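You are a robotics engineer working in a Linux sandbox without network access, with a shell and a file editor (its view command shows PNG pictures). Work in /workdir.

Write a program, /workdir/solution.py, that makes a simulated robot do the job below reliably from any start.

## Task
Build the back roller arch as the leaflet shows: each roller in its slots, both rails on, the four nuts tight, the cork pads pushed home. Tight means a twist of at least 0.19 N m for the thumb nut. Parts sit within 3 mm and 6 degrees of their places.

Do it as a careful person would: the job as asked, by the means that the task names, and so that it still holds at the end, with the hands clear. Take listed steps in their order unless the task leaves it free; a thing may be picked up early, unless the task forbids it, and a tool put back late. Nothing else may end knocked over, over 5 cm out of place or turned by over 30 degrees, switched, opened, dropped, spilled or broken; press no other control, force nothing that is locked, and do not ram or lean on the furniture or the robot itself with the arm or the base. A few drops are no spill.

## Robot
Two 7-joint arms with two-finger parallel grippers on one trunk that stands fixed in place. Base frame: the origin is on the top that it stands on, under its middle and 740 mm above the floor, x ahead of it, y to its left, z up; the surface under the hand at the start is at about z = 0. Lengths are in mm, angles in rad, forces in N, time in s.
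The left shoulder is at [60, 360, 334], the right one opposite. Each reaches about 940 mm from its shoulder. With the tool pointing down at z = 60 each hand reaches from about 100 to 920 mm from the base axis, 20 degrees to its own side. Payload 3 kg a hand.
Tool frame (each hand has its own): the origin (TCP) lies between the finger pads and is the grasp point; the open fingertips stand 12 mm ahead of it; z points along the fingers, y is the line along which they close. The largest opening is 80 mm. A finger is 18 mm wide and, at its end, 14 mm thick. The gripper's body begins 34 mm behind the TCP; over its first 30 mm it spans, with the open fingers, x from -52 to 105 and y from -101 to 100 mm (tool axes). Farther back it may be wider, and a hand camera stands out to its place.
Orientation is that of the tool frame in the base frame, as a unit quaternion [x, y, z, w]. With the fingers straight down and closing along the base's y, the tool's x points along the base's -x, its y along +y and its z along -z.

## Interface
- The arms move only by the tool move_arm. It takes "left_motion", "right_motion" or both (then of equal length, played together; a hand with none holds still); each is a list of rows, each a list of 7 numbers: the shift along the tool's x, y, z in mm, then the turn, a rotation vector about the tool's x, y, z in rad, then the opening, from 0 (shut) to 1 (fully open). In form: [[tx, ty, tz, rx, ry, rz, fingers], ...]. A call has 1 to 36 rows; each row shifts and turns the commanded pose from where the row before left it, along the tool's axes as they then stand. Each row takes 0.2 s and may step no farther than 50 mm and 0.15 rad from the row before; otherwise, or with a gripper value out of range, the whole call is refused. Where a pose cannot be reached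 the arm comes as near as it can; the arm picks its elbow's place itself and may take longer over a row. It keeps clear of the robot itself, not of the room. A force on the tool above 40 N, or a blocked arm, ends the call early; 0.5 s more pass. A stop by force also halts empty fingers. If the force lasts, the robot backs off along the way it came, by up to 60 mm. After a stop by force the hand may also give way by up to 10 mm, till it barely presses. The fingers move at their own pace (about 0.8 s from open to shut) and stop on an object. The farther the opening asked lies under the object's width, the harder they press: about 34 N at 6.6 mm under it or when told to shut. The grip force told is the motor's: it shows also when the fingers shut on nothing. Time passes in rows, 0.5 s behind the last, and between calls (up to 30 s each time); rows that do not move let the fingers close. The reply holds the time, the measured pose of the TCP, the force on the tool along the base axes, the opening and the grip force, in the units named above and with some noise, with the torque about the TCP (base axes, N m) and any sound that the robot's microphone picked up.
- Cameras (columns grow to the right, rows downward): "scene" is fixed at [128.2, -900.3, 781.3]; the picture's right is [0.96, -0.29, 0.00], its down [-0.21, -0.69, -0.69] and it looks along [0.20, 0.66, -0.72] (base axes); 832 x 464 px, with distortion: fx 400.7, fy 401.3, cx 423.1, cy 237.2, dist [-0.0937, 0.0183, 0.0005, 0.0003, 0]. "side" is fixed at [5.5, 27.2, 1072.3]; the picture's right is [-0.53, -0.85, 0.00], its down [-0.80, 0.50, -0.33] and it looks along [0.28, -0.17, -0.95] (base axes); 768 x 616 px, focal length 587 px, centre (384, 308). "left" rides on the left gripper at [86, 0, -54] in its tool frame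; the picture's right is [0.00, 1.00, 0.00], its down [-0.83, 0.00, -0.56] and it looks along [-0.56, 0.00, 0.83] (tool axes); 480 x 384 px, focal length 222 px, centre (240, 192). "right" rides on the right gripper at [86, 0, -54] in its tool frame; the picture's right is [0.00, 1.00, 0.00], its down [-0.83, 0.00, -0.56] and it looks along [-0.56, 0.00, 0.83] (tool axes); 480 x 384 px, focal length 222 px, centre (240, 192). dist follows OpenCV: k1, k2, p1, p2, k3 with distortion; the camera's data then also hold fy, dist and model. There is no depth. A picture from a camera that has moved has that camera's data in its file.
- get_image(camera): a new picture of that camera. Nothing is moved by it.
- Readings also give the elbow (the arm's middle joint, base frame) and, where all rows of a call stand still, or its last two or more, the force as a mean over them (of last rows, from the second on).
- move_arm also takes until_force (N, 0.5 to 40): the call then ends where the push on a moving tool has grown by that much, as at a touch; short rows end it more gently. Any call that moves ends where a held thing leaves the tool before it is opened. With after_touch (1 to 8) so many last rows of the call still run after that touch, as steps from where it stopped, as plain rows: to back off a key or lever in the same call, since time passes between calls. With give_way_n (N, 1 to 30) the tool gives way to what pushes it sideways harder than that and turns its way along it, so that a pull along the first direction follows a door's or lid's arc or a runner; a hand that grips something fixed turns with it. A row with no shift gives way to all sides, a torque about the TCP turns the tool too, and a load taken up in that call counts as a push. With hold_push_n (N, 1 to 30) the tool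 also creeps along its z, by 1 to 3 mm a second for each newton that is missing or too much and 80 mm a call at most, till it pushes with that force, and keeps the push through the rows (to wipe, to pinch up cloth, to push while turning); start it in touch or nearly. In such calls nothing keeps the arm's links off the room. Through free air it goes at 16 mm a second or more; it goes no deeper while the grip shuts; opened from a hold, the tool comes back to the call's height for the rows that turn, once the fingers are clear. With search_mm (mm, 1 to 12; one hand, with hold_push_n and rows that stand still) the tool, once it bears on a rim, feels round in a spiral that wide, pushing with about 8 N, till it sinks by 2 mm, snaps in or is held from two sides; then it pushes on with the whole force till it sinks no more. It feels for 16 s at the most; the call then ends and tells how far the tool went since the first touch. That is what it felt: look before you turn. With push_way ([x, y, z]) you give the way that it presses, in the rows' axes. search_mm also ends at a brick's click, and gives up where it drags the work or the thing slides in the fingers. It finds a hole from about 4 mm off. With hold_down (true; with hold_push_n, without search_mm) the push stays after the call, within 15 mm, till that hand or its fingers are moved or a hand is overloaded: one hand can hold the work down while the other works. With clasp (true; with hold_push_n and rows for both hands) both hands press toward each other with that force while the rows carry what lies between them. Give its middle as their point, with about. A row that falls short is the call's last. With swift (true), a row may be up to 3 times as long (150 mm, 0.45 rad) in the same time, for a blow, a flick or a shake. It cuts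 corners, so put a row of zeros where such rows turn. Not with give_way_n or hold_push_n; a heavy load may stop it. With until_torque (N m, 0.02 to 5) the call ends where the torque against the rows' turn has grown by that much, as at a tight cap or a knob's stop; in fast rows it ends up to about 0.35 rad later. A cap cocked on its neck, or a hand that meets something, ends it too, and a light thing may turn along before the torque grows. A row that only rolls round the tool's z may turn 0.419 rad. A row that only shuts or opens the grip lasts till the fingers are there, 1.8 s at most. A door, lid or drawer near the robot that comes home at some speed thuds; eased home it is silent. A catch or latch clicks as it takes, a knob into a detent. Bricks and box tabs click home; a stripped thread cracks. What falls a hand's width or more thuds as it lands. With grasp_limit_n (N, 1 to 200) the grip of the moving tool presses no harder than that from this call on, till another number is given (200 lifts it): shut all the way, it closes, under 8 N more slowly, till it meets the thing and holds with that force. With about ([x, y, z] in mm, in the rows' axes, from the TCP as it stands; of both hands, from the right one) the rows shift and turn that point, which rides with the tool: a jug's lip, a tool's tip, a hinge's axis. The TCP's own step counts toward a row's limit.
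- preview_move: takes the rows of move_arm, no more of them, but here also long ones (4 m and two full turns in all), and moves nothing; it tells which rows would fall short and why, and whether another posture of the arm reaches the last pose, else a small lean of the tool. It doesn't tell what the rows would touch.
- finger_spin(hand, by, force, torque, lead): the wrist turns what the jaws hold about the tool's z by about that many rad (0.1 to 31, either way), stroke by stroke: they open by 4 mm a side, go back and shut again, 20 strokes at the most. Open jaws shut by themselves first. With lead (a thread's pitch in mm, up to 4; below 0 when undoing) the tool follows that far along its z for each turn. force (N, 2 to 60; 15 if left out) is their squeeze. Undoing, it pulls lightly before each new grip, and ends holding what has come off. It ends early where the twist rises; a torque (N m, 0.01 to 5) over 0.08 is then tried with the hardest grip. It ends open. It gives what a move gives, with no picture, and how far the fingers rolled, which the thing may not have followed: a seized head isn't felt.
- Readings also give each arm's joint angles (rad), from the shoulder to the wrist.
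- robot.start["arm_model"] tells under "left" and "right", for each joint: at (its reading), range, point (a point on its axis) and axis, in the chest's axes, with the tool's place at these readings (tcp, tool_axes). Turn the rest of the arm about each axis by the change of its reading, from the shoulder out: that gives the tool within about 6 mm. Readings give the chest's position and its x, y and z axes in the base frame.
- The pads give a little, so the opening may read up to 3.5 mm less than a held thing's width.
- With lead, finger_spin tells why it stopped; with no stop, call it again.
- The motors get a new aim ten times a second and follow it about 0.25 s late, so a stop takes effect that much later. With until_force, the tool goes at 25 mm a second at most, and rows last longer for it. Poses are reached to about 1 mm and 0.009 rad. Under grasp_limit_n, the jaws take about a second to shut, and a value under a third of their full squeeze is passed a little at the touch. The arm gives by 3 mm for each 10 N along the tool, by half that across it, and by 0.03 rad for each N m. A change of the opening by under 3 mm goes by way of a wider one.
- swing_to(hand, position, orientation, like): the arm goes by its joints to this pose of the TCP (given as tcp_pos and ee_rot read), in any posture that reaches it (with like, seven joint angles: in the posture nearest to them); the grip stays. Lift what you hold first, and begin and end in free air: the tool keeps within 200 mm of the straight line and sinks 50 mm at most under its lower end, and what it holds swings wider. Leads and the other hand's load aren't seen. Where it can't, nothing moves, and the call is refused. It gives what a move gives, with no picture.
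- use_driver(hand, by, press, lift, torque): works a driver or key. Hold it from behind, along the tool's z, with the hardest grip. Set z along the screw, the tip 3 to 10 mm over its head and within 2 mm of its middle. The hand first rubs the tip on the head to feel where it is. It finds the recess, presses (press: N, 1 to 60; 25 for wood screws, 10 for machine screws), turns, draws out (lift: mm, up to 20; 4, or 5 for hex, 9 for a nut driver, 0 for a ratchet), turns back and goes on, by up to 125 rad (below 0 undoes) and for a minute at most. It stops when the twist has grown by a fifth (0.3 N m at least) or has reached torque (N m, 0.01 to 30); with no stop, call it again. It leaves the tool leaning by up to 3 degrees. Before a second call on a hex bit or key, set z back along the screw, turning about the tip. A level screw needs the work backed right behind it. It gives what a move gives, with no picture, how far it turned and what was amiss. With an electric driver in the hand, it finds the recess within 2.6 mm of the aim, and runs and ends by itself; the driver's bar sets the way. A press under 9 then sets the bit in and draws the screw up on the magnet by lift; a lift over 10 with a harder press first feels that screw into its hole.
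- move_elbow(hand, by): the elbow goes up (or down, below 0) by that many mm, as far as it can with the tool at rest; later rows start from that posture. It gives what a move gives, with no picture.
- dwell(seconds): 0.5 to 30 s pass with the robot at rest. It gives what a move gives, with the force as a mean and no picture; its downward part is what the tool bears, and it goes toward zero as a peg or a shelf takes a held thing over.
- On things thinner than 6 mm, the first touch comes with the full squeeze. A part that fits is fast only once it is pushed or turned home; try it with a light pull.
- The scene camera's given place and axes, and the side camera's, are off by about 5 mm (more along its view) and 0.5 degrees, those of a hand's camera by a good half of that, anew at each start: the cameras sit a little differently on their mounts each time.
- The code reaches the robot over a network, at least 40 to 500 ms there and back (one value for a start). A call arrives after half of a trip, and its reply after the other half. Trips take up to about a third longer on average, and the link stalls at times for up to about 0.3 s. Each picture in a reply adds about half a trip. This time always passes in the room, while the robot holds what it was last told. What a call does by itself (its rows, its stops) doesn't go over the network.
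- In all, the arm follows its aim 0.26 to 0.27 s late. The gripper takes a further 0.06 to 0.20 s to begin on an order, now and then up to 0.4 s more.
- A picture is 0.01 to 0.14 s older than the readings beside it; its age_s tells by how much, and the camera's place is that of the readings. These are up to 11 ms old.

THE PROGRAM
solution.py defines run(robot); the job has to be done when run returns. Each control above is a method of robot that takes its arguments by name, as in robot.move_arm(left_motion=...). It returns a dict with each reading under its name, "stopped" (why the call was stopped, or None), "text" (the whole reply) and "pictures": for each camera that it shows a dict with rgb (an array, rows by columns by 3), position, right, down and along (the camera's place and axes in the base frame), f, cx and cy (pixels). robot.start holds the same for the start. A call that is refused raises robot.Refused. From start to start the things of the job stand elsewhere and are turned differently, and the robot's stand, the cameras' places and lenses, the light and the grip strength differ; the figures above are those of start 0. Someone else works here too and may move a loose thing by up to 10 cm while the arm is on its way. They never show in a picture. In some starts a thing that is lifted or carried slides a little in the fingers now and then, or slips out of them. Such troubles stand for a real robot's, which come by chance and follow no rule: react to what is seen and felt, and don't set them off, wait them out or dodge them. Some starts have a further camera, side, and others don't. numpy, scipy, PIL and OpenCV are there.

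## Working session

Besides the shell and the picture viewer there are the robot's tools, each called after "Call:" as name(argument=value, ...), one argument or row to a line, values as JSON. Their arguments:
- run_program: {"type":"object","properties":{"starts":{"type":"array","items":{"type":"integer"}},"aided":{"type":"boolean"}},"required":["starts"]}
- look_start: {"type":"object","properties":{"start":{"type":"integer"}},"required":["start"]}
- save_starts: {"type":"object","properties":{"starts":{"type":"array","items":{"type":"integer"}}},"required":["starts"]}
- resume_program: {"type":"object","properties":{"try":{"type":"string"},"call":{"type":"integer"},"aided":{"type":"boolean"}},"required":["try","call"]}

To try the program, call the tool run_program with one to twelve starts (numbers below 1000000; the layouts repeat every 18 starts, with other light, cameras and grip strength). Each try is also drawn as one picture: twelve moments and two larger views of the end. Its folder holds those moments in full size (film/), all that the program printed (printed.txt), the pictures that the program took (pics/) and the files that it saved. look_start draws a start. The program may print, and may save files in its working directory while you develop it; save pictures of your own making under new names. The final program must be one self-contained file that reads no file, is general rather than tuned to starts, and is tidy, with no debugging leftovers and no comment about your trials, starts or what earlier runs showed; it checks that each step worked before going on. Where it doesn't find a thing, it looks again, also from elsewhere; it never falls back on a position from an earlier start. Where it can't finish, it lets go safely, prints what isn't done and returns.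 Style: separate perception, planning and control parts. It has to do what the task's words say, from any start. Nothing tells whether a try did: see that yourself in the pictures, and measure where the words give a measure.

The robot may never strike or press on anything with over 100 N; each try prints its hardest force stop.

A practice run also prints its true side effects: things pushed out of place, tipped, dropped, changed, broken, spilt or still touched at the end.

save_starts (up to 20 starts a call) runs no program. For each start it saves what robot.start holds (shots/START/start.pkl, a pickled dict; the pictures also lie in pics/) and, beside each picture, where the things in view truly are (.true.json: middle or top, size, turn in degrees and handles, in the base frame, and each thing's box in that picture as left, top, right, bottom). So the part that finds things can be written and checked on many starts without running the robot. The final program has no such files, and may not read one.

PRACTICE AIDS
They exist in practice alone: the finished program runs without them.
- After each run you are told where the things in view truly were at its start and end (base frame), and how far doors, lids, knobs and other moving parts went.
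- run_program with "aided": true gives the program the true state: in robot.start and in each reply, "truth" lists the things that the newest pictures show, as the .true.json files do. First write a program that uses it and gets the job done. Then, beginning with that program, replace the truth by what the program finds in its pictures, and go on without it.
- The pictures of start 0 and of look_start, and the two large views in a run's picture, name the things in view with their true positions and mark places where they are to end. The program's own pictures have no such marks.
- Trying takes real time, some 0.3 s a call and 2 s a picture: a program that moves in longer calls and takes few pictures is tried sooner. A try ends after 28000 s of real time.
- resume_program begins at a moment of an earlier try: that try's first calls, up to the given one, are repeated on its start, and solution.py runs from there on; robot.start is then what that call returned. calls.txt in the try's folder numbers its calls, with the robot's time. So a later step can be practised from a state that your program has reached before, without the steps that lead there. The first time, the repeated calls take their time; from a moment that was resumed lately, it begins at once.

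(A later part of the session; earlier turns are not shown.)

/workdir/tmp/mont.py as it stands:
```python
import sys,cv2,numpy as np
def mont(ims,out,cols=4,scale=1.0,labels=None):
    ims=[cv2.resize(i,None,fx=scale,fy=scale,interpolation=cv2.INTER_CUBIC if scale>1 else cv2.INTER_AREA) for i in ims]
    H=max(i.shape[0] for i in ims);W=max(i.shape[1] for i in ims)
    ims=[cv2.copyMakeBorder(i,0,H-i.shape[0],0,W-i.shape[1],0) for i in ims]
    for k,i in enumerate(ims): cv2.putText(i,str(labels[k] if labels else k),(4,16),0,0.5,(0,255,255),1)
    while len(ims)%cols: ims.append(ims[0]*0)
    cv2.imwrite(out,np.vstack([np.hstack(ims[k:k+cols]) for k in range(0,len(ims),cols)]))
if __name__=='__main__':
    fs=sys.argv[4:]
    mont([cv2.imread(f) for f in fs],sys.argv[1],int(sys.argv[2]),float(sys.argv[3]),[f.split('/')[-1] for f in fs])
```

Call:
run_program(
  starts=[18,20,21,22,23,24,25,26],
  aided=true,
)

```text
start 18: the program ran to its end; ended at 74 s after 49 calls; force stops 0; side effects: none; picture: runs/010_start18/film.png
truly, at the start (base frame, mm): arch frame middle [348.0, -170.0, 37.0], turned -88.0 degrees; smooth roller middle [275.0, 159.0, 24.0], turned -90.0 degrees; ridged roller middle [275.0, 215.0, 24.0], turned -90.0 degrees; ball roller middle [275.0, -463.0, 24.0], turned -94.0 degrees; ridged roller middle [272.0, -518.0, 24.0], turned -94.0 degrees; ball roller middle [275.0, 103.0, 24.0], turned -90.0 degrees; ridged roller middle [265.0, -630.0, 24.0], turned -94.0 degrees; smooth roller middle [228.0, -224.0, 18.0], turned 175.0 degrees; curved rail middle [134.0, -98.0, 26.0], turned -91.0 degrees; cork pad middle [347.0, 288.0, 14.0], turned 86.0 degrees; curved rail middle [465.0, -180.0, 26.0], turned -90.0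 degrees; cork pad middle [449.0, 217.0, 14.0], turned 26.0 degrees; thumb nut middle [421.0, -448.0, 8.0], turned 95.0 degrees; thumb nut middle [433.0, -521.0, 8.0], turned 73.0 degrees; thumb nut middle [598.0, -417.0, 8.0], turned -152.0 degrees; thumb nut middle [487.0, -432.0, 8.0], turned -139.0 degrees
truly, at the end (base frame, mm): arch frame middle [348.0, -170.0, 37.0], turned -88.0 degrees; smooth roller middle [275.0, 159.0, 24.0], turned -90.0 degrees; ridged roller middle [275.0, 215.0, 24.0], turned -90.0 degrees; ball roller middle [275.0, -463.0, 24.0], turned -94.0 degrees; ridged roller middle [272.0, -518.0, 24.0], turned -94.0 degrees; ball roller middle [275.0, 103.0, 24.0], turned -90.0 degrees; ridged roller middle [265.0, -630.0, 24.0], turned -94.0 degrees; smooth roller middle [228.0, -224.0, 18.0], turned 175.0 degrees; curved rail middle [134.0, -98.0, 26.0], turned -91.0 degrees; cork pad middle [347.0, 288.0, 14.0], turned 86.0 degrees; curved rail middle [465.0, -180.0, 26.0], turned -90.0 degrees; cork pad middle [449.0, 217.0, 14.0], turned 26.0 degrees; thumb nut middle [421.0, -448.0, 8.0], turned 95.0 degrees; thumb nut middle [433.0, -521.0, 8.0], turned 73.0 degrees; thumb nut middle [598.0, -417.0, 8.0], turned -152.0 degrees; thumb nut middle [487.0, -432.0, 8.0], turned -139.0 degrees

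start 20: the program ran to its end; ended at 78 s after 51 calls; force stops 0; side effects: none; picture: runs/010_start20/film.png
truly, at the start (base frame, mm): arch frame middle [326.0, 21.0, 37.0], turned -92.0 degrees; smooth roller middle [319.0, 313.0, 24.0], turned -91.0 degrees; ridged roller middle [339.0, 454.0, 18.0], turned 125.0 degrees; ball roller middle [273.0, -205.0, 24.0], turned -88.0 degrees; ridged roller middle [276.0, -261.0, 24.0], turned -88.0 degrees; ball roller middle [319.0, 256.0, 24.0], turned -91.0 degrees; ridged roller middle [408.0, -419.0, 18.0], turned 38.0 degrees; smooth roller middle [132.0, 80.0, 18.0], turned -161.0 degrees; curved rail middle [218.0, 20.0, 26.0], turned -90.0 degrees; cork pad middle [512.0, 323.0, 14.0], turned -67.0 degrees; curved rail middle [462.0, 30.0, 26.0], turned -96.0 degrees; cork pad middle [482.0, 420.0, 14.0], turned -64.0 degrees; thumb nut middle [394.0, -269.0, 8.0], turned 128.0 degrees; thumb nut middle [531.0, -332.0, 8.0], turned 150.0 degrees; thumb nut middle [463.0, -209.0, 8.0], turned 51.0 degrees; thumb nut middle [551.0, -252.0, 8.0], turned -22.0 degrees
truly, at the end (base frame, mm): arch frame middle [326.0, 21.0, 37.0], turned -92.0 degrees; smooth roller middle [319.0, 313.0, 24.0], turned -91.0 degrees; ridged roller middle [339.0, 454.0, 18.0], turned 125.0 degrees; ball roller middle [273.0, -205.0, 24.0], turned -88.0 degrees; ridged roller middle [276.0, -261.0, 24.0], turned -88.0 degrees; ball roller middle [319.0, 256.0, 24.0], turned -91.0 degrees; ridged roller middle [408.0, -419.0, 18.0], turned 38.0 degrees; smooth roller middle [132.0, 80.0, 18.0], turned -161.0 degrees; curved rail middle [218.0, 20.0, 26.0], turned -90.0 degrees; cork pad middle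 [512.0, 323.0, 14.0], turned -67.0 degrees; curved rail middle [462.0, 30.0, 26.0], turned -96.0 degrees; cork pad middle [482.0, 420.0, 14.0], turned -64.0 degrees; thumb nut middle [394.0, -269.0, 8.0], turned 128.0 degrees; thumb nut middle [531.0, -332.0, 8.0], turned 150.0 degrees; thumb nut middle [463.0, -209.0, 8.0], turned 51.0 degrees; thumb nut middle [551.0, -252.0, 8.0], turned -22.0 degrees

start 21: the program ran to its end; ended at 58 s after 49 calls; force stops 0; side effects: none; picture: runs/010_start21/film.png
truly, at the start (base frame, mm): arch frame middle [326.0, -182.0, 37.0], turned -89.0 degrees; smooth roller middle [356.0, 134.0, 18.0], turned -169.0 degrees; ridged roller middle [286.0, 237.0, 18.0], turned -4.0 degrees; ball roller middle [270.0, -404.0, 24.0], turned -90.0 degrees; ridged roller middle [270.0, -460.0, 24.0], turned -90.0 degrees; ball roller middle [182.0, 59.0, 24.0], turned -90.0 degrees; ridged roller middle [270.0, -572.0, 24.0], turned -90.0 degrees; smooth roller middle [334.0, -634.0, 18.0], turned -89.0 degrees; curved rail middle [198.0, -176.0, 26.0], turned -86.0 degrees; cork pad middle [452.0, 49.0, 14.0], turned -86.0 degrees; curved rail middle [471.0, -205.0, 26.0], turned -93.0 degrees; cork pad middle [465.0, 167.0, 14.0], turned -167.0 degrees; thumb nut middle [423.0, -452.0, 8.0], turned 81.0 degrees; thumb nut middle [589.0, -459.0, 8.0], turned 3.0 degrees; thumb nut middle [416.0, -506.0, 8.0], turned 86.0 degrees; thumb nut middle [598.0, -406.0, 8.0], turned 29.0 degrees
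truly, at the end (base frame, mm): arch frame middle [326.0, -182.0, 37.0], turned -89.0 degrees; smooth roller middle [356.0, 134.0, 18.0], turned -169.0 degrees; ridged roller middle [286.0, 237.0, 18.0], turned -4.0 degrees; ball roller middle [270.0, -404.0, 24.0], turned -90.0 degrees; ridged roller middle [270.0, -460.0, 24.0], turned -90.0 degrees; ball roller middle [182.0, 59.0, 24.0], turned -90.0 degrees; ridged roller middle [270.0, -572.0, 24.0], turned -90.0 degrees; smooth roller middle [334.0, -634.0, 18.0], turned -89.0 degrees; curved rail middle [198.0, -176.0, 26.0], turned -86.0 degrees; cork pad middle [452.0, 49.0, 14.0], turned -86.0 degrees; curved rail middle [471.0, -205.0, 26.0], turned -93.0 degrees; cork pad middle [465.0, 167.0, 14.0], turned -167.0 degrees; thumb nut middle [423.0, -452.0, 8.0], turned 81.0 degrees; thumb nut middle [589.0, -459.0, 8.0], turned 3.0 degrees; thumb nut middle [416.0, -506.0, 8.0], turned 86.0 degrees; thumb nut middle [598.0, -406.0, 8.0], turned 29.0 degrees

start 22: the program ran to its end; ended at 57 s after 48 calls; force stops 0; side effects: none; picture: runs/010_start22/film.png
truly, at the start (base frame, mm): arch frame middle [351.0, -95.0, 37.0], turned -94.0 degrees; smooth roller middle [328.0, 260.0, 24.0], turned -85.0 degrees; ridged roller middle [323.0, 316.0, 24.0], turned -85.0 degrees; ball roller middle [295.0, -322.0, 24.0], turned -90.0 degrees; ridged roller middle [295.0, -377.0, 24.0], turned -90.0 degrees; ball roller middle [332.0, 204.0, 24.0], turned -85.0 degrees; ridged roller middle [225.0, -579.0, 18.0], turned 148.0 degrees; smooth roller middle [565.0, -486.0, 18.0], turned -2.0 degrees; curved rail middle [214.0, -67.0, 26.0], turned -86.0 degrees; cork pad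 middle [455.0, 328.0, 14.0], turned 174.0 degrees; curved rail middle [480.0, -66.0, 26.0], turned -91.0 degrees; cork pad middle [546.0, 297.0, 14.0], turned -36.0 degrees; thumb nut middle [444.0, -406.0, 8.0], turned -94.0 degrees; thumb nut middle [615.0, -353.0, 8.0], turned -27.0 degrees; thumb nut middle [147.0, -267.0, 8.0], turned 87.0 degrees; thumb nut middle [421.0, -343.0, 8.0], turned 107.0 degrees
truly, at the end (base frame, mm): arch frame middle [351.0, -95.0, 37.0], turned -94.0 degrees; smooth roller middle [328.0, 260.0, 24.0], turned -85.0 degrees; ridged roller middle [323.0, 316.0, 24.0], turned -85.0 degrees; ball roller middle [295.0, -322.0, 24.0], turned -90.0 degrees; ridged roller middle [295.0, -377.0, 24.0], turned -90.0 degrees; ball roller middle [332.0, 204.0, 24.0], turned -85.0 degrees; ridged roller middle [225.0, -579.0, 18.0], turned 148.0 degrees; smooth roller middle [565.0, -486.0, 18.0], turned -2.0 degrees; curved rail middle [214.0, -67.0, 26.0], turned -86.0 degrees; cork pad middle [455.0, 328.0, 14.0], turned 174.0 degrees; curved rail middle [480.0, -66.0, 26.0], turned -91.0 degrees; cork pad middle [546.0, 297.0, 14.0], turned -36.0 degrees; thumb nut middle [444.0, -406.0, 8.0], turned -94.0 degrees; thumb nut middle [615.0, -353.0, 8.0], turned -27.0 degrees; thumb nut middle [421.0, -343.0, 8.0], turned 107.0 degrees; muscle stimulator middle [485.0, 694.0, 43.0], turned -90.0 degrees

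start 23: the program ran to its end; ended at 66 s after 48 calls; force stops 0; side effects: none; picture: runs/010_start23/film.png
truly, at the start (base frame, mm): arch frame middle [355.0, -179.0, 37.0], turned -91.0 degrees; smooth roller middle [315.0, 262.0, 18.0], turned 74.0 degrees; ridged roller middle [140.0, 43.0, 18.0], turned -11.0 degrees; ball roller middle [306.0, -413.0, 24.0], turned -95.0 degrees; ridged roller middle [301.0, -469.0, 24.0], turned -95.0 degrees; ball roller middle [547.0, 251.0, 17.0], turned -90.0 degrees; ridged roller middle [396.0, -684.0, 18.0], turned 53.0 degrees; smooth roller middle [296.0, -524.0, 24.0], turned -95.0 degrees; curved rail middle [221.0, -158.0, 26.0], turned -90.0 degrees; cork pad middle [451.0, 81.0, 14.0], turned -106.0 degrees; curved rail middle [489.0, -176.0, 26.0], turned -91.0 degrees; cork pad middle [477.0, 175.0, 14.0], turned -97.0 degrees; thumb nut middle [474.0, -566.0, 8.0], turned -17.0 degrees; thumb nut middle [508.0, -436.0, 8.0], turned 90.0 degrees; thumb nut middle [424.0, -426.0, 8.0], turned 60.0 degrees; thumb nut middle [442.0, -510.0, 8.0], turned -64.0 degrees
truly, at the end (base frame, mm): arch frame middle [355.0, -179.0, 37.0], turned -91.0 degrees; smooth roller middle [315.0, 262.0, 18.0], turned 74.0 degrees; ridged roller middle [140.0, 43.0, 18.0], turned -11.0 degrees; ball roller middle [306.0, -413.0, 24.0], turned -95.0 degrees; ridged roller middle [301.0, -469.0, 24.0], turned -95.0 degrees; ball roller middle [547.0, 251.0, 17.0], turned -90.0 degrees; ridged roller middle [396.0, -684.0, 18.0], turned 53.0 degrees; smooth roller middle [296.0, -524.0, 24.0], turned -95.0 degrees; curved rail middle [221.0, -158.0, 26.0], turned -90.0 degrees; cork pad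 middle [451.0, 81.0, 14.0], turned -106.0 degrees; curved rail middle [489.0, -176.0, 26.0], turned -91.0 degrees; cork pad middle [477.0, 175.0, 14.0], turned -97.0 degrees; thumb nut middle [474.0, -566.0, 8.0], turned -17.0 degrees; thumb nut middle [508.0, -436.0, 8.0], turned 90.0 degrees; thumb nut middle [424.0, -426.0, 8.0], turned 60.0 degrees; thumb nut middle [442.0, -510.0, 8.0], turned -64.0 degrees

start 24: the program ran to its end; ended at 58 s after 48 calls; force stops 0; side effects: none; picture: runs/010_start24/film.png
truly, at the start (base frame, mm): arch frame middle [326.0, -287.0, 37.0], turned -89.0 degrees; smooth roller middle [290.0, 40.0, 24.0], turned -90.0 degrees; ridged roller middle [305.0, 130.0, 18.0], turned 138.0 degrees; ball roller middle [289.0, -517.0, 24.0], turned -91.0 degrees; ridged roller middle [288.0, -572.0, 24.0], turned -91.0 degrees; ball roller middle [56.0, -129.0, 17.0], turned 2.0 degrees; ridged roller middle [386.0, -782.0, 18.0], turned -29.0 degrees; smooth roller middle [288.0, -628.0, 24.0], turned -91.0 degrees; curved rail middle [195.0, -276.0, 26.0], turned -82.0 degrees; cork pad middle [435.0, -36.0, 14.0], turned 119.0 degrees; curved rail middle [432.0, -315.0, 26.0], turned -91.0 degrees; cork pad middle [589.0, 91.0, 14.0], turned -87.0 degrees; thumb nut middle [492.0, -613.0, 8.0], turned -161.0 degrees; thumb nut middle [111.0, -488.0, 8.0], turned 74.0 degrees; thumb nut middle [491.0, -550.0, 8.0], turned 40.0 degrees; thumb nut middle [438.0, -633.0, 8.0], turned -13.0 degrees
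truly, at the end (base frame, mm): arch frame middle [326.0, -287.0, 37.0], turned -89.0 degrees; smooth roller middle [290.0, 40.0, 24.0], turned -90.0 degrees; ridged roller middle [305.0, 130.0, 18.0], turned 138.0 degrees; ball roller middle [289.0, -517.0, 24.0], turned -91.0 degrees; ridged roller middle [288.0, -572.0, 24.0], turned -91.0 degrees; ball roller middle [56.0, -129.0, 17.0], turned 2.0 degrees; ridged roller middle [386.0, -782.0, 18.0], turned -29.0 degrees; smooth roller middle [288.0, -628.0, 24.0], turned -91.0 degrees; curved rail middle [195.0, -276.0, 26.0], turned -82.0 degrees; cork pad middle [435.0, -36.0, 14.0], turned 119.0 degrees; curved rail middle [432.0, -315.0, 26.0], turned -91.0 degrees; cork pad middle [589.0, 91.0, 14.0], turned -87.0 degrees; thumb nut middle [492.0, -613.0, 8.0], turned -161.0 degrees; thumb nut middle [111.0, -488.0, 8.0], turned 74.0 degrees; thumb nut middle [491.0, -550.0, 8.0], turned 40.0 degrees; thumb nut middle [438.0, -633.0, 8.0], turned -13.0 degrees

start 25: the program ran to its end; ended at 58 s after 48 calls; force stops 0; side effects: none; picture: runs/010_start25/film.png
truly, at the start (base frame, mm): arch frame middle [350.0, -174.0, 37.0], turned -89.0 degrees; smooth roller middle [290.0, 108.0, 24.0], turned -87.0 degrees; ridged roller middle [287.0, 164.0, 24.0], turned -87.0 degrees; ball roller middle [260.0, -411.0, 24.0], turned -83.0 degrees; ridged roller middle [267.0, -466.0, 24.0], turned -83.0 degrees; ball roller middle [294.0, 52.0, 24.0], turned -87.0 degrees; ridged roller middle [305.0, -688.0, 18.0], turned -180.0 degrees; smooth roller middle [501.0, -637.0, 18.0], turned 121.0 degrees; curved rail middle [213.0, -173.0, 26.0], turned -90.0 degrees; cork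 pad middle [329.0, 249.0, 14.0], turned -133.0 degrees; curved rail middle [465.0, -180.0, 26.0], turned -90.0 degrees; cork pad middle [574.0, 196.0, 14.0], turned -178.0 degrees; thumb nut middle [163.0, -239.0, 8.0], turned 150.0 degrees; thumb nut middle [617.0, -443.0, 8.0], turned -113.0 degrees; thumb nut middle [405.0, -409.0, 8.0], turned -39.0 degrees; thumb nut middle [563.0, -502.0, 8.0], turned -48.0 degrees
truly, at the end (base frame, mm): arch frame middle [350.0, -174.0, 37.0], turned -89.0 degrees; smooth roller middle [290.0, 108.0, 24.0], turned -87.0 degrees; ridged roller middle [287.0, 164.0, 24.0], turned -87.0 degrees; ball roller middle [260.0, -411.0, 24.0], turned -83.0 degrees; ridged roller middle [267.0, -466.0, 24.0], turned -83.0 degrees; ball roller middle [294.0, 52.0, 24.0], turned -87.0 degrees; ridged roller middle [305.0, -688.0, 18.0], turned -180.0 degrees; smooth roller middle [501.0, -637.0, 18.0], turned 121.0 degrees; curved rail middle [213.0, -173.0, 26.0], turned -90.0 degrees; cork pad middle [329.0, 249.0, 14.0], turned -133.0 degrees; curved rail middle [465.0, -180.0, 26.0], turned -90.0 degrees; cork pad middle [574.0, 196.0, 14.0], turned -178.0 degrees; thumb nut middle [163.0, -239.0, 8.0], turned 150.0 degrees; thumb nut middle [617.0, -443.0, 8.0], turned -113.0 degrees; thumb nut middle [405.0, -409.0, 8.0], turned -39.0 degrees; thumb nut middle [563.0, -502.0, 8.0], turned -48.0 degrees

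start 26: the program ran to its end; ended at 70 s after 49 calls; force stops 0; side effects: none; picture: runs/010_start26/film.png
truly, at the start (base frame, mm): arch frame middle [350.0, -179.0, 37.0], turned -88.0 degrees; smooth roller middle [285.0, 107.0, 24.0], turned -91.0 degrees; ridged roller middle [286.0, 163.0, 24.0], turned -91.0 degrees; ball roller middle [300.0, -416.0, 24.0], turned -93.0 degrees; ridged roller middle [297.0, -471.0, 24.0], turned -93.0 degrees; ball roller middle [119.0, -154.0, 17.0], turned 9.0 degrees; ridged roller middle [344.0, -673.0, 18.0], turned 120.0 degrees; smooth roller middle [294.0, -527.0, 24.0], turned -93.0 degrees; curved rail middle [231.0, -191.0, 26.0], turned -88.0 degrees; cork pad middle [295.0, 270.0, 14.0], turned 66.0 degrees; curved rail middle [465.0, -180.0, 26.0], turned -90.0 degrees; cork pad middle [474.0, 120.0, 14.0], turned 162.0 degrees; thumb nut middle [638.0, -460.0, 8.0], turned -154.0 degrees; thumb nut middle [559.0, -479.0, 8.0], turned 31.0 degrees; thumb nut middle [495.0, -478.0, 8.0], turned 8.0 degrees; thumb nut middle [430.0, -411.0, 8.0], turned -88.0 degrees
truly, at the end (base frame, mm): arch frame middle [350.0, -179.0, 37.0], turned -88.0 degrees; smooth roller middle [285.0, 107.0, 24.0], turned -91.0 degrees; ridged roller middle [286.0, 163.0, 24.0], turned -91.0 degrees; ball roller middle [300.0, -416.0, 24.0], turned -93.0 degrees; ridged roller middle [297.0, -471.0, 24.0], turned -93.0 degrees; ball roller middle [119.0, -154.0, 17.0], turned 9.0 degrees; ridged roller middle [344.0, -673.0, 18.0], turned 120.0 degrees; smooth roller middle [294.0, -527.0, 24.0], turned -93.0 degrees; curved rail middle [231.0, -191.0, 26.0], turned -88.0 degrees; cork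 pad middle [295.0, 270.0, 14.0], turned 66.0 degrees; curved rail middle [465.0, -180.0, 26.0], turned -90.0 degrees; cork pad middle [474.0, 120.0, 14.0], turned 162.0 degrees; thumb nut middle [638.0, -460.0, 8.0], turned -154.0 degrees; thumb nut middle [559.0, -479.0, 8.0], turned 31.0 degrees; thumb nut middle [495.0, -478.0, 8.0], turned 8.0 degrees; thumb nut middle [430.0, -411.0, 8.0], turned -88.0 degrees
```

Call:
run_program(
  starts=[27,28,30,31,32,33,34,35],
  aided=true,
)

```text
start 27: the program ran to its end; ended at 60 s after 48 calls; force stops 0; side effects: none; picture: runs/011_start27/film.png
truly, at the start (base frame, mm): arch frame middle [364.0, -160.0, 37.0], turned -90.0 degrees; smooth roller middle [295.0, 120.0, 24.0], turned -90.0 degrees; ridged roller middle [293.0, 237.0, 18.0], turned -100.0 degrees; ball roller middle [298.0, -407.0, 24.0], turned -92.0 degrees; ridged roller middle [296.0, -462.0, 24.0], turned -92.0 degrees; ball roller middle [295.0, 64.0, 24.0], turned -90.0 degrees; ridged roller middle [248.0, -684.0, 18.0], turned 36.0 degrees; smooth roller middle [294.0, -518.0, 24.0], turned -92.0 degrees; curved rail middle [184.0, -245.0, 26.0], turned -90.0 degrees; cork pad middle [523.0, 75.0, 14.0], turned -88.0 degrees; curved rail middle [473.0, -180.0, 26.0], turned -89.0 degrees; cork pad middle [609.0, 166.0, 14.0], turned -106.0 degrees; thumb nut middle [419.0, -434.0, 8.0], turned -154.0 degrees; thumb nut middle [587.0, -448.0, 8.0], turned 112.0 degrees; thumb nut middle [497.0, -581.0, 8.0], turned 15.0 degrees; thumb nut middle [408.0, -519.0, 8.0], turned 71.0 degrees
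truly, at the end (base frame, mm): arch frame middle [364.0, -160.0, 37.0], turned -90.0 degrees; smooth roller middle [295.0, 120.0, 24.0], turned -90.0 degrees; ridged roller middle [293.0, 237.0, 18.0], turned -100.0 degrees; ball roller middle [298.0, -407.0, 24.0], turned -92.0 degrees; ridged roller middle [296.0, -462.0, 24.0], turned -92.0 degrees; ball roller middle [295.0, 64.0, 24.0], turned -90.0 degrees; ridged roller middle [248.0, -684.0, 18.0], turned 36.0 degrees; smooth roller middle [294.0, -518.0, 24.0], turned -92.0 degrees; curved rail middle [184.0, -245.0, 26.0], turned -90.0 degrees; cork pad middle [523.0, 75.0, 14.0], turned -88.0 degrees; curved rail middle [473.0, -180.0, 26.0], turned -89.0 degrees; cork pad middle [609.0, 166.0, 14.0], turned -106.0 degrees; thumb nut middle [419.0, -434.0, 8.0], turned -154.0 degrees; thumb nut middle [587.0, -448.0, 8.0], turned 112.0 degrees; thumb nut middle [497.0, -581.0, 8.0], turned 15.0 degrees; thumb nut middle [408.0, -519.0, 8.0], turned 71.0 degrees

start 28: the program ran to its end; ended at 67 s after 48 calls; force stops 0; side effects: none; picture: runs/011_start28/film.png
truly, at the start (base frame, mm): arch frame middle [328.0, -157.0, 37.0], turned -90.0 degrees; smooth roller middle [303.0, 130.0, 24.0], turned -92.0 degrees; ridged roller middle [330.0, 284.0, 18.0], turned -93.0 degrees; ball roller middle [310.0, -429.0, 24.0], turned -88.0 degrees; ridged roller middle [312.0, -485.0, 24.0], turned -88.0 degrees; ball roller middle [145.0, 26.0, 17.0], turned 177.0 degrees; ridged roller middle [317.0, -597.0, 24.0], turned -88.0 degrees; smooth roller middle [437.0, -679.0, 18.0], turned 83.0 degrees; curved rail middle [220.0, -180.0, 26.0], turned -89.0 degrees; cork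 pad middle [426.0, 162.0, 14.0], turned -175.0 degrees; curved rail middle [473.0, -182.0, 26.0], turned -90.0 degrees; cork pad middle [551.0, 100.0, 14.0], turned 85.0 degrees; thumb nut middle [617.0, -449.0, 8.0], turned -165.0 degrees; thumb nut middle [84.0, -475.0, 8.0], turned -131.0 degrees; thumb nut middle [418.0, -376.0, 8.0], turned -176.0 degrees; thumb nut middle [461.0, -468.0, 8.0], turned 25.0 degrees
truly, at the end (base frame, mm): arch frame middle [328.0, -157.0, 37.0], turned -90.0 degrees; smooth roller middle [303.0, 130.0, 24.0], turned -92.0 degrees; ridged roller middle [330.0, 284.0, 18.0], turned -93.0 degrees; ball roller middle [310.0, -429.0, 24.0], turned -88.0 degrees; ridged roller middle [312.0, -485.0, 24.0], turned -88.0 degrees; ball roller middle [145.0, 26.0, 17.0], turned 177.0 degrees; ridged roller middle [317.0, -597.0, 24.0], turned -88.0 degrees; smooth roller middle [437.0, -679.0, 18.0], turned 83.0 degrees; curved rail middle [220.0, -180.0, 26.0], turned -89.0 degrees; cork pad middle [426.0, 162.0, 14.0], turned -175.0 degrees; curved rail middle [473.0, -182.0, 26.0], turned -90.0 degrees; cork pad middle [551.0, 100.0, 14.0], turned 85.0 degrees; thumb nut middle [617.0, -449.0, 8.0], turned -165.0 degrees; thumb nut middle [84.0, -475.0, 8.0], turned -131.0 degrees; thumb nut middle [418.0, -376.0, 8.0], turned -176.0 degrees; thumb nut middle [461.0, -468.0, 8.0], turned 25.0 degrees

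start 30: the program ran to its end; ended at 63 s after 49 calls; force stops 0; side effects: none; picture: runs/011_start30/film.png
truly, at the start (base frame, mm): arch frame middle [357.0, -171.0, 37.0], turned -89.0 degrees; smooth roller middle [242.0, 152.0, 24.0], turned -52.0 degrees; ridged roller middle [510.0, 238.0, 18.0], turned 88.0 degrees; ball roller middle [295.0, -401.0, 24.0], turned -90.0 degrees; ridged roller middle [294.0, -456.0, 24.0], turned -90.0 degrees; ball roller middle [276.0, 108.0, 24.0], turned -52.0 degrees; ridged roller middle [194.0, -647.0, 18.0], turned 81.0 degrees; smooth roller middle [294.0, -512.0, 24.0], turned -90.0 degrees; curved rail middle [238.0, -169.0, 26.0], turned -87.0 degrees; cork pad middle [142.0, -138.0, 14.0], turned 177.0 degrees; curved rail middle [484.0, -188.0, 26.0], turned -89.0 degrees; cork pad middle [563.0, 149.0, 14.0], turned 16.0 degrees; thumb nut middle [473.0, -433.0, 8.0], turned -20.0 degrees; thumb nut middle [585.0, -439.0, 8.0], turned -89.0 degrees; thumb nut middle [409.0, -522.0, 8.0], turned 145.0 degrees; thumb nut middle [463.0, -519.0, 8.0], turned -100.0 degrees
truly, at the end (base frame, mm): arch frame middle [357.0, -171.0, 37.0], turned -89.0 degrees; smooth roller middle [242.0, 152.0, 24.0], turned -52.0 degrees; ridged roller middle [510.0, 238.0, 18.0], turned 88.0 degrees; ball roller middle [295.0, -401.0, 24.0], turned -90.0 degrees; ridged roller middle [294.0, -456.0, 24.0], turned -90.0 degrees; ball roller middle [276.0, 108.0, 24.0], turned -52.0 degrees; ridged roller middle [194.0, -647.0, 18.0], turned 81.0 degrees; smooth roller middle [294.0, -512.0, 24.0], turned -90.0 degrees; curved rail middle [238.0, -169.0, 26.0], turned -87.0 degrees; cork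 pad middle [142.0, -138.0, 14.0], turned 177.0 degrees; curved rail middle [484.0, -188.0, 26.0], turned -89.0 degrees; cork pad middle [563.0, 149.0, 14.0], turned 16.0 degrees; thumb nut middle [473.0, -433.0, 8.0], turned -20.0 degrees; thumb nut middle [585.0, -439.0, 8.0], turned -89.0 degrees; thumb nut middle [409.0, -522.0, 8.0], turned 145.0 degrees; thumb nut middle [463.0, -519.0, 8.0], turned -100.0 degrees

start 31: the program ran to its end; ended at 66 s after 48 calls; force stops 0; side effects: none; picture: runs/011_start31/film.png
truly, at the start (base frame, mm): arch frame middle [325.0, -108.0, 37.0], turned -91.0 degrees; smooth roller middle [295.0, 170.0, 24.0], turned -90.0 degrees; ridged roller middle [287.0, 299.0, 18.0], turned -61.0 degrees; ball roller middle [268.0, -361.0, 24.0], turned -88.0 degrees; ridged roller middle [270.0, -416.0, 24.0], turned -88.0 degrees; ball roller middle [295.0, 114.0, 24.0], turned -90.0 degrees; ridged roller middle [356.0, -627.0, 18.0], turned 121.0 degrees; smooth roller middle [272.0, -472.0, 24.0], turned -88.0 degrees; curved rail middle [148.0, -31.0, 26.0], turned -97.0 degrees; cork pad middle [511.0, 125.0, 14.0], turned -85.0 degrees; curved rail middle [451.0, -153.0, 26.0], turned -91.0 degrees; cork pad middle [641.0, 175.0, 14.0], turned 81.0 degrees; thumb nut middle [421.0, -513.0, 8.0], turned 176.0 degrees; thumb nut middle [575.0, -506.0, 8.0], turned -87.0 degrees; thumb nut middle [403.0, -410.0, 8.0], turned 74.0 degrees; thumb nut middle [396.0, -355.0, 8.0], turned -178.0 degrees
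truly, at the end (base frame, mm): arch frame middle [325.0, -108.0, 37.0], turned -91.0 degrees; smooth roller middle [295.0, 170.0, 24.0], turned -90.0 degrees; ridged roller middle [287.0, 299.0, 18.0], turned -61.0 degrees; ball roller middle [268.0, -361.0, 24.0], turned -88.0 degrees; ridged roller middle [270.0, -416.0, 24.0], turned -88.0 degrees; ball roller middle [295.0, 114.0, 24.0], turned -90.0 degrees; ridged roller middle [356.0, -627.0, 18.0], turned 121.0 degrees; smooth roller middle [272.0, -472.0, 24.0], turned -88.0 degrees; curved rail middle [148.0, -31.0, 26.0], turned -97.0 degrees; cork pad middle [511.0, 125.0, 14.0], turned -85.0 degrees; curved rail middle [451.0, -153.0, 26.0], turned -91.0 degrees; cork pad middle [641.0, 175.0, 14.0], turned 81.0 degrees; thumb nut middle [421.0, -513.0, 8.0], turned 176.0 degrees; thumb nut middle [575.0, -506.0, 8.0], turned -87.0 degrees; thumb nut middle [403.0, -410.0, 8.0], turned 74.0 degrees; thumb nut middle [396.0, -355.0, 8.0], turned -178.0 degrees

start 32: the program ran to its end; ended at 61 s after 48 calls; force stops 0; side effects: none; picture: runs/011_start32/film.png
truly, at the start (base frame, mm): arch frame middle [310.0, -180.0, 37.0], turned -79.0 degrees; smooth roller middle [401.0, 253.0, 18.0], turned -95.0 degrees; ridged roller middle [141.0, 153.0, 18.0], turned -17.0 degrees; ball roller middle [290.0, -420.0, 24.0], turned -90.0 degrees; ridged roller middle [290.0, -476.0, 24.0], turned -90.0 degrees; ball roller middle [295.0, 64.0, 24.0], turned -90.0 degrees; ridged roller middle [359.0, -657.0, 18.0], turned -113.0 degrees; smooth roller middle [291.0, -532.0, 24.0], turned -90.0 degrees; curved rail middle [140.0, -137.0, 26.0], turned -85.0 degrees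; cork pad middle [462.0, 132.0, 14.0], turned -2.0 degrees; curved rail middle [451.0, -146.0, 26.0], turned -88.0 degrees; cork pad middle [568.0, 139.0, 14.0], turned -160.0 degrees; thumb nut middle [447.0, -565.0, 8.0], turned 138.0 degrees; thumb nut middle [402.0, -466.0, 8.0], turned -52.0 degrees; thumb nut middle [462.0, -434.0, 8.0], turned 163.0 degrees; thumb nut middle [494.0, -495.0, 8.0], turned -79.0 degrees
truly, at the end (base frame, mm): arch frame middle [310.0, -180.0, 37.0], turned -79.0 degrees; smooth roller middle [401.0, 253.0, 18.0], turned -95.0 degrees; ridged roller middle [141.0, 153.0, 18.0], turned -17.0 degrees; ball roller middle [290.0, -420.0, 24.0], turned -90.0 degrees; ridged roller middle [290.0, -476.0, 24.0], turned -90.0 degrees; ball roller middle [295.0, 64.0, 24.0], turned -90.0 degrees; ridged roller middle [359.0, -657.0, 18.0], turned -113.0 degrees; smooth roller middle [291.0, -532.0, 24.0], turned -90.0 degrees; curved rail middle [140.0, -137.0, 26.0], turned -85.0 degrees; cork pad middle [462.0, 132.0, 14.0], turned -2.0 degrees; curved rail middle [451.0, -146.0, 26.0], turned -88.0 degrees; cork pad middle [568.0, 139.0, 14.0], turned -160.0 degrees; thumb nut middle [447.0, -565.0, 8.0], turned 138.0 degrees; thumb nut middle [402.0, -466.0, 8.0], turned -52.0 degrees; thumb nut middle [462.0, -434.0, 8.0], turned 163.0 degrees; thumb nut middle [494.0, -495.0, 8.0], turned -79.0 degrees

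start 33: the program ran to its end; ended at 65 s after 48 calls; force stops 0; side effects: none; picture: runs/011_start33/film.png
truly, at the start (base frame, mm): arch frame middle [348.0, -285.0, 37.0], turned -89.0 degrees; smooth roller middle [243.0, 19.0, 24.0], turned -95.0 degrees; ridged roller middle [259.0, 133.0, 18.0], turned -179.0 degrees; ball roller middle [295.0, -521.0, 24.0], turned -90.0 degrees; ridged roller middle [295.0, -577.0, 24.0], turned -90.0 degrees; ball roller middle [238.0, -37.0, 24.0], turned -95.0 degrees; ridged roller middle [212.0, -790.0, 18.0], turned 133.0 degrees; smooth roller middle [295.0, -633.0, 24.0], turned -90.0 degrees; curved rail middle [191.0, -301.0, 26.0], turned -98.0 degrees; cork pad middle [392.0, -37.0, 14.0], turned -98.0 degrees; curved rail middle [462.0, -294.0, 26.0], turned -88.0 degrees; cork pad middle [514.0, 53.0, 14.0], turned 61.0 degrees; thumb nut middle [482.0, -567.0, 8.0], turned -10.0 degrees; thumb nut middle [413.0, -594.0, 8.0], turned 123.0 degrees; thumb nut middle [424.0, -519.0, 8.0], turned 110.0 degrees; thumb nut middle [541.0, -573.0, 8.0], turned -18.0 degrees
truly, at the end (base frame, mm): arch frame middle [348.0, -285.0, 37.0], turned -89.0 degrees; smooth roller middle [243.0, 19.0, 24.0], turned -95.0 degrees; ridged roller middle [259.0, 133.0, 18.0], turned -179.0 degrees; ball roller middle [295.0, -521.0, 24.0], turned -90.0 degrees; ridged roller middle [295.0, -577.0, 24.0], turned -90.0 degrees; ball roller middle [238.0, -37.0, 24.0], turned -95.0 degrees; ridged roller middle [212.0, -790.0, 18.0], turned 133.0 degrees; smooth roller middle [295.0, -633.0, 24.0], turned -90.0 degrees; curved rail middle [191.0, -301.0, 26.0], turned -98.0 degrees;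 cork pad middle [392.0, -37.0, 14.0], turned -98.0 degrees; curved rail middle [462.0, -294.0, 26.0], turned -88.0 degrees; cork pad middle [514.0, 53.0, 14.0], turned 61.0 degrees; thumb nut middle [482.0, -567.0, 8.0], turned -10.0 degrees; thumb nut middle [413.0, -594.0, 8.0], turned 123.0 degrees; thumb nut middle [424.0, -519.0, 8.0], turned 110.0 degrees; thumb nut middle [541.0, -573.0, 8.0], turned -18.0 degrees

start 34: the program ran to its end; ended at 62 s after 49 calls; force stops 0; side effects: none; picture: runs/011_start34/film.png
truly, at the start (base frame, mm): arch frame middle [331.0, -184.0, 37.0], turned -88.0 degrees; smooth roller middle [231.0, 106.0, 24.0], turned -98.0 degrees; ridged roller middle [77.0, -188.0, 18.0], turned 141.0 degrees; ball roller middle [301.0, -410.0, 24.0], turned -89.0 degrees; ridged roller middle [303.0, -466.0, 24.0], turned -89.0 degrees; ball roller middle [224.0, 50.0, 24.0], turned -98.0 degrees; ridged roller middle [212.0, -642.0, 18.0], turned -97.0 degrees; smooth roller middle [304.0, -522.0, 24.0], turned -89.0 degrees; curved rail middle [214.0, -181.0, 26.0], turned -92.0 degrees; cork pad middle [422.0, 86.0, 14.0], turned -110.0 degrees; curved rail middle [454.0, -200.0, 26.0], turned -88.0 degrees; cork pad middle [534.0, 186.0, 14.0], turned 162.0 degrees; thumb nut middle [443.0, -468.0, 8.0], turned -68.0 degrees; thumb nut middle [635.0, -422.0, 8.0], turned 95.0 degrees; thumb nut middle [418.0, -536.0, 8.0], turned 50.0 degrees; thumb nut middle [533.0, -484.0, 8.0], turned -165.0 degrees
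truly, at the end (base frame, mm): arch frame middle [331.0, -184.0, 37.0], turned -88.0 degrees; smooth roller middle [231.0, 106.0, 24.0], turned -98.0 degrees; ridged roller middle [77.0, -188.0, 18.0], turned 141.0 degrees; ball roller middle [301.0, -410.0, 24.0], turned -89.0 degrees; ridged roller middle [303.0, -466.0, 24.0], turned -89.0 degrees; ball roller middle [224.0, 50.0, 24.0], turned -98.0 degrees; ridged roller middle [212.0, -642.0, 18.0], turned -97.0 degrees; smooth roller middle [304.0, -522.0, 24.0], turned -89.0 degrees; curved rail middle [214.0, -181.0, 26.0], turned -92.0 degrees; cork pad middle [422.0, 86.0, 14.0], turned -110.0 degrees; curved rail middle [454.0, -200.0, 26.0], turned -88.0 degrees; cork pad middle [534.0, 186.0, 14.0], turned 162.0 degrees; thumb nut middle [443.0, -468.0, 8.0], turned -68.0 degrees; thumb nut middle [635.0, -422.0, 8.0], turned 95.0 degrees; thumb nut middle [418.0, -536.0, 8.0], turned 50.0 degrees; thumb nut middle [533.0, -484.0, 8.0], turned -165.0 degrees

start 35: the program ran to its end; ended at 65 s after 48 calls; force stops 0; side effects: none; picture: runs/011_start35/film.png
truly, at the start (base frame, mm): arch frame middle [337.0, -180.0, 37.0], turned -85.0 degrees; smooth roller middle [268.0, 126.0, 24.0], turned -83.0 degrees; ridged roller middle [298.0, 243.0, 18.0], turned -56.0 degrees; ball roller middle [276.0, -433.0, 24.0], turned -91.0 degrees; ridged roller middle [275.0, -488.0, 24.0], turned -91.0 degrees; ball roller middle [114.0, -116.0, 17.0], turned 171.0 degrees; ridged roller middle [274.0, -665.0, 18.0], turned 138.0 degrees; smooth roller middle [273.0, -544.0, 24.0], turned -91.0 degrees; curved rail middle [203.0, -210.0, 26.0], turned -90.0 degrees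; cork pad middle [424.0, 77.0, 14.0], turned 133.0 degrees; curved rail middle [477.0, -180.0, 26.0], turned -90.0 degrees; cork pad middle [466.0, 179.0, 14.0], turned 66.0 degrees; thumb nut middle [528.0, -463.0, 8.0], turned -158.0 degrees; thumb nut middle [479.0, -462.0, 8.0], turned 165.0 degrees; thumb nut middle [535.0, -524.0, 8.0], turned -22.0 degrees; thumb nut middle [401.0, -474.0, 8.0], turned -122.0 degrees
truly, at the end (base frame, mm): arch frame middle [337.0, -180.0, 37.0], turned -85.0 degrees; smooth roller middle [268.0, 126.0, 24.0], turned -83.0 degrees; ridged roller middle [298.0, 243.0, 18.0], turned -56.0 degrees; ball roller middle [276.0, -433.0, 24.0], turned -91.0 degrees; ridged roller middle [275.0, -488.0, 24.0], turned -91.0 degrees; ball roller middle [114.0, -116.0, 17.0], turned 171.0 degrees; ridged roller middle [274.0, -665.0, 18.0], turned 138.0 degrees; smooth roller middle [273.0, -544.0, 24.0], turned -91.0 degrees; curved rail middle [203.0, -210.0, 26.0], turned -90.0 degrees; cork pad middle [424.0, 77.0, 14.0], turned 133.0 degrees; curved rail middle [477.0, -180.0, 26.0], turned -90.0 degrees; cork pad middle [466.0, 179.0, 14.0], turned 66.0 degrees; thumb nut middle [528.0, -463.0, 8.0], turned -158.0 degrees; thumb nut middle [479.0, -462.0, 8.0], turned 165.0 degrees; thumb nut middle [535.0, -524.0, 8.0], turned -22.0 degrees; thumb nut middle [401.0, -474.0, 8.0], turned -122.0 degrees
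```

```bash
cd /workdir; for d in runs/01[01]*; do echo $d $(grep -c REFUSED $d/log.txt) $(grep -c 'no ' $d/log.txt) $(tail -n 1 $d/log.txt); done; python3 tmp/mont.py tmp/m.png 4 0.8 $(for d in runs/01[01]*; do ls $d/pics/*right.png | tail -n 5 | head -n 1; done)
```

```text
runs/010_start18 0 0 74 #49 real 39.01 cpu 1.28
runs/010_start20 0 0 78 #51 real 41.99 cpu 3.37
runs/010_start21 0 0 58 #49 real 31.07 cpu 1.14
runs/010_start22 0 0 57 #48 real 31.31 cpu 1.10
runs/010_start23 0 0 66 #48 real 35.16 cpu 1.07
runs/010_start24 0 0 58 #48 real 29.15 cpu 1.06
runs/010_start25 0 0 58 #48 real 29.43 cpu 1.11
runs/010_start26 0 0 70 #49 real 32.65 cpu 1.28
runs/011_start27 0 0 60 #48 real 32.11 cpu 1.13
runs/011_start28 0 0 67 #48 real 35.30 cpu 1.19
runs/011_start30 0 0 63 #49 real 32.87 cpu 1.23
runs/011_start31 0 0 66 #48 real 32.57 cpu 1.09
runs/011_start32 0 0 61 #48 real 30.56 cpu 1.15
runs/011_start33 0 0 65 #48 real 32.53 cpu 1.36
runs/011_start34 0 0 62 #49 real 31.50 cpu 1.29
runs/011_start35 0 0 65 #48 real 31.74 cpu 1.12
```

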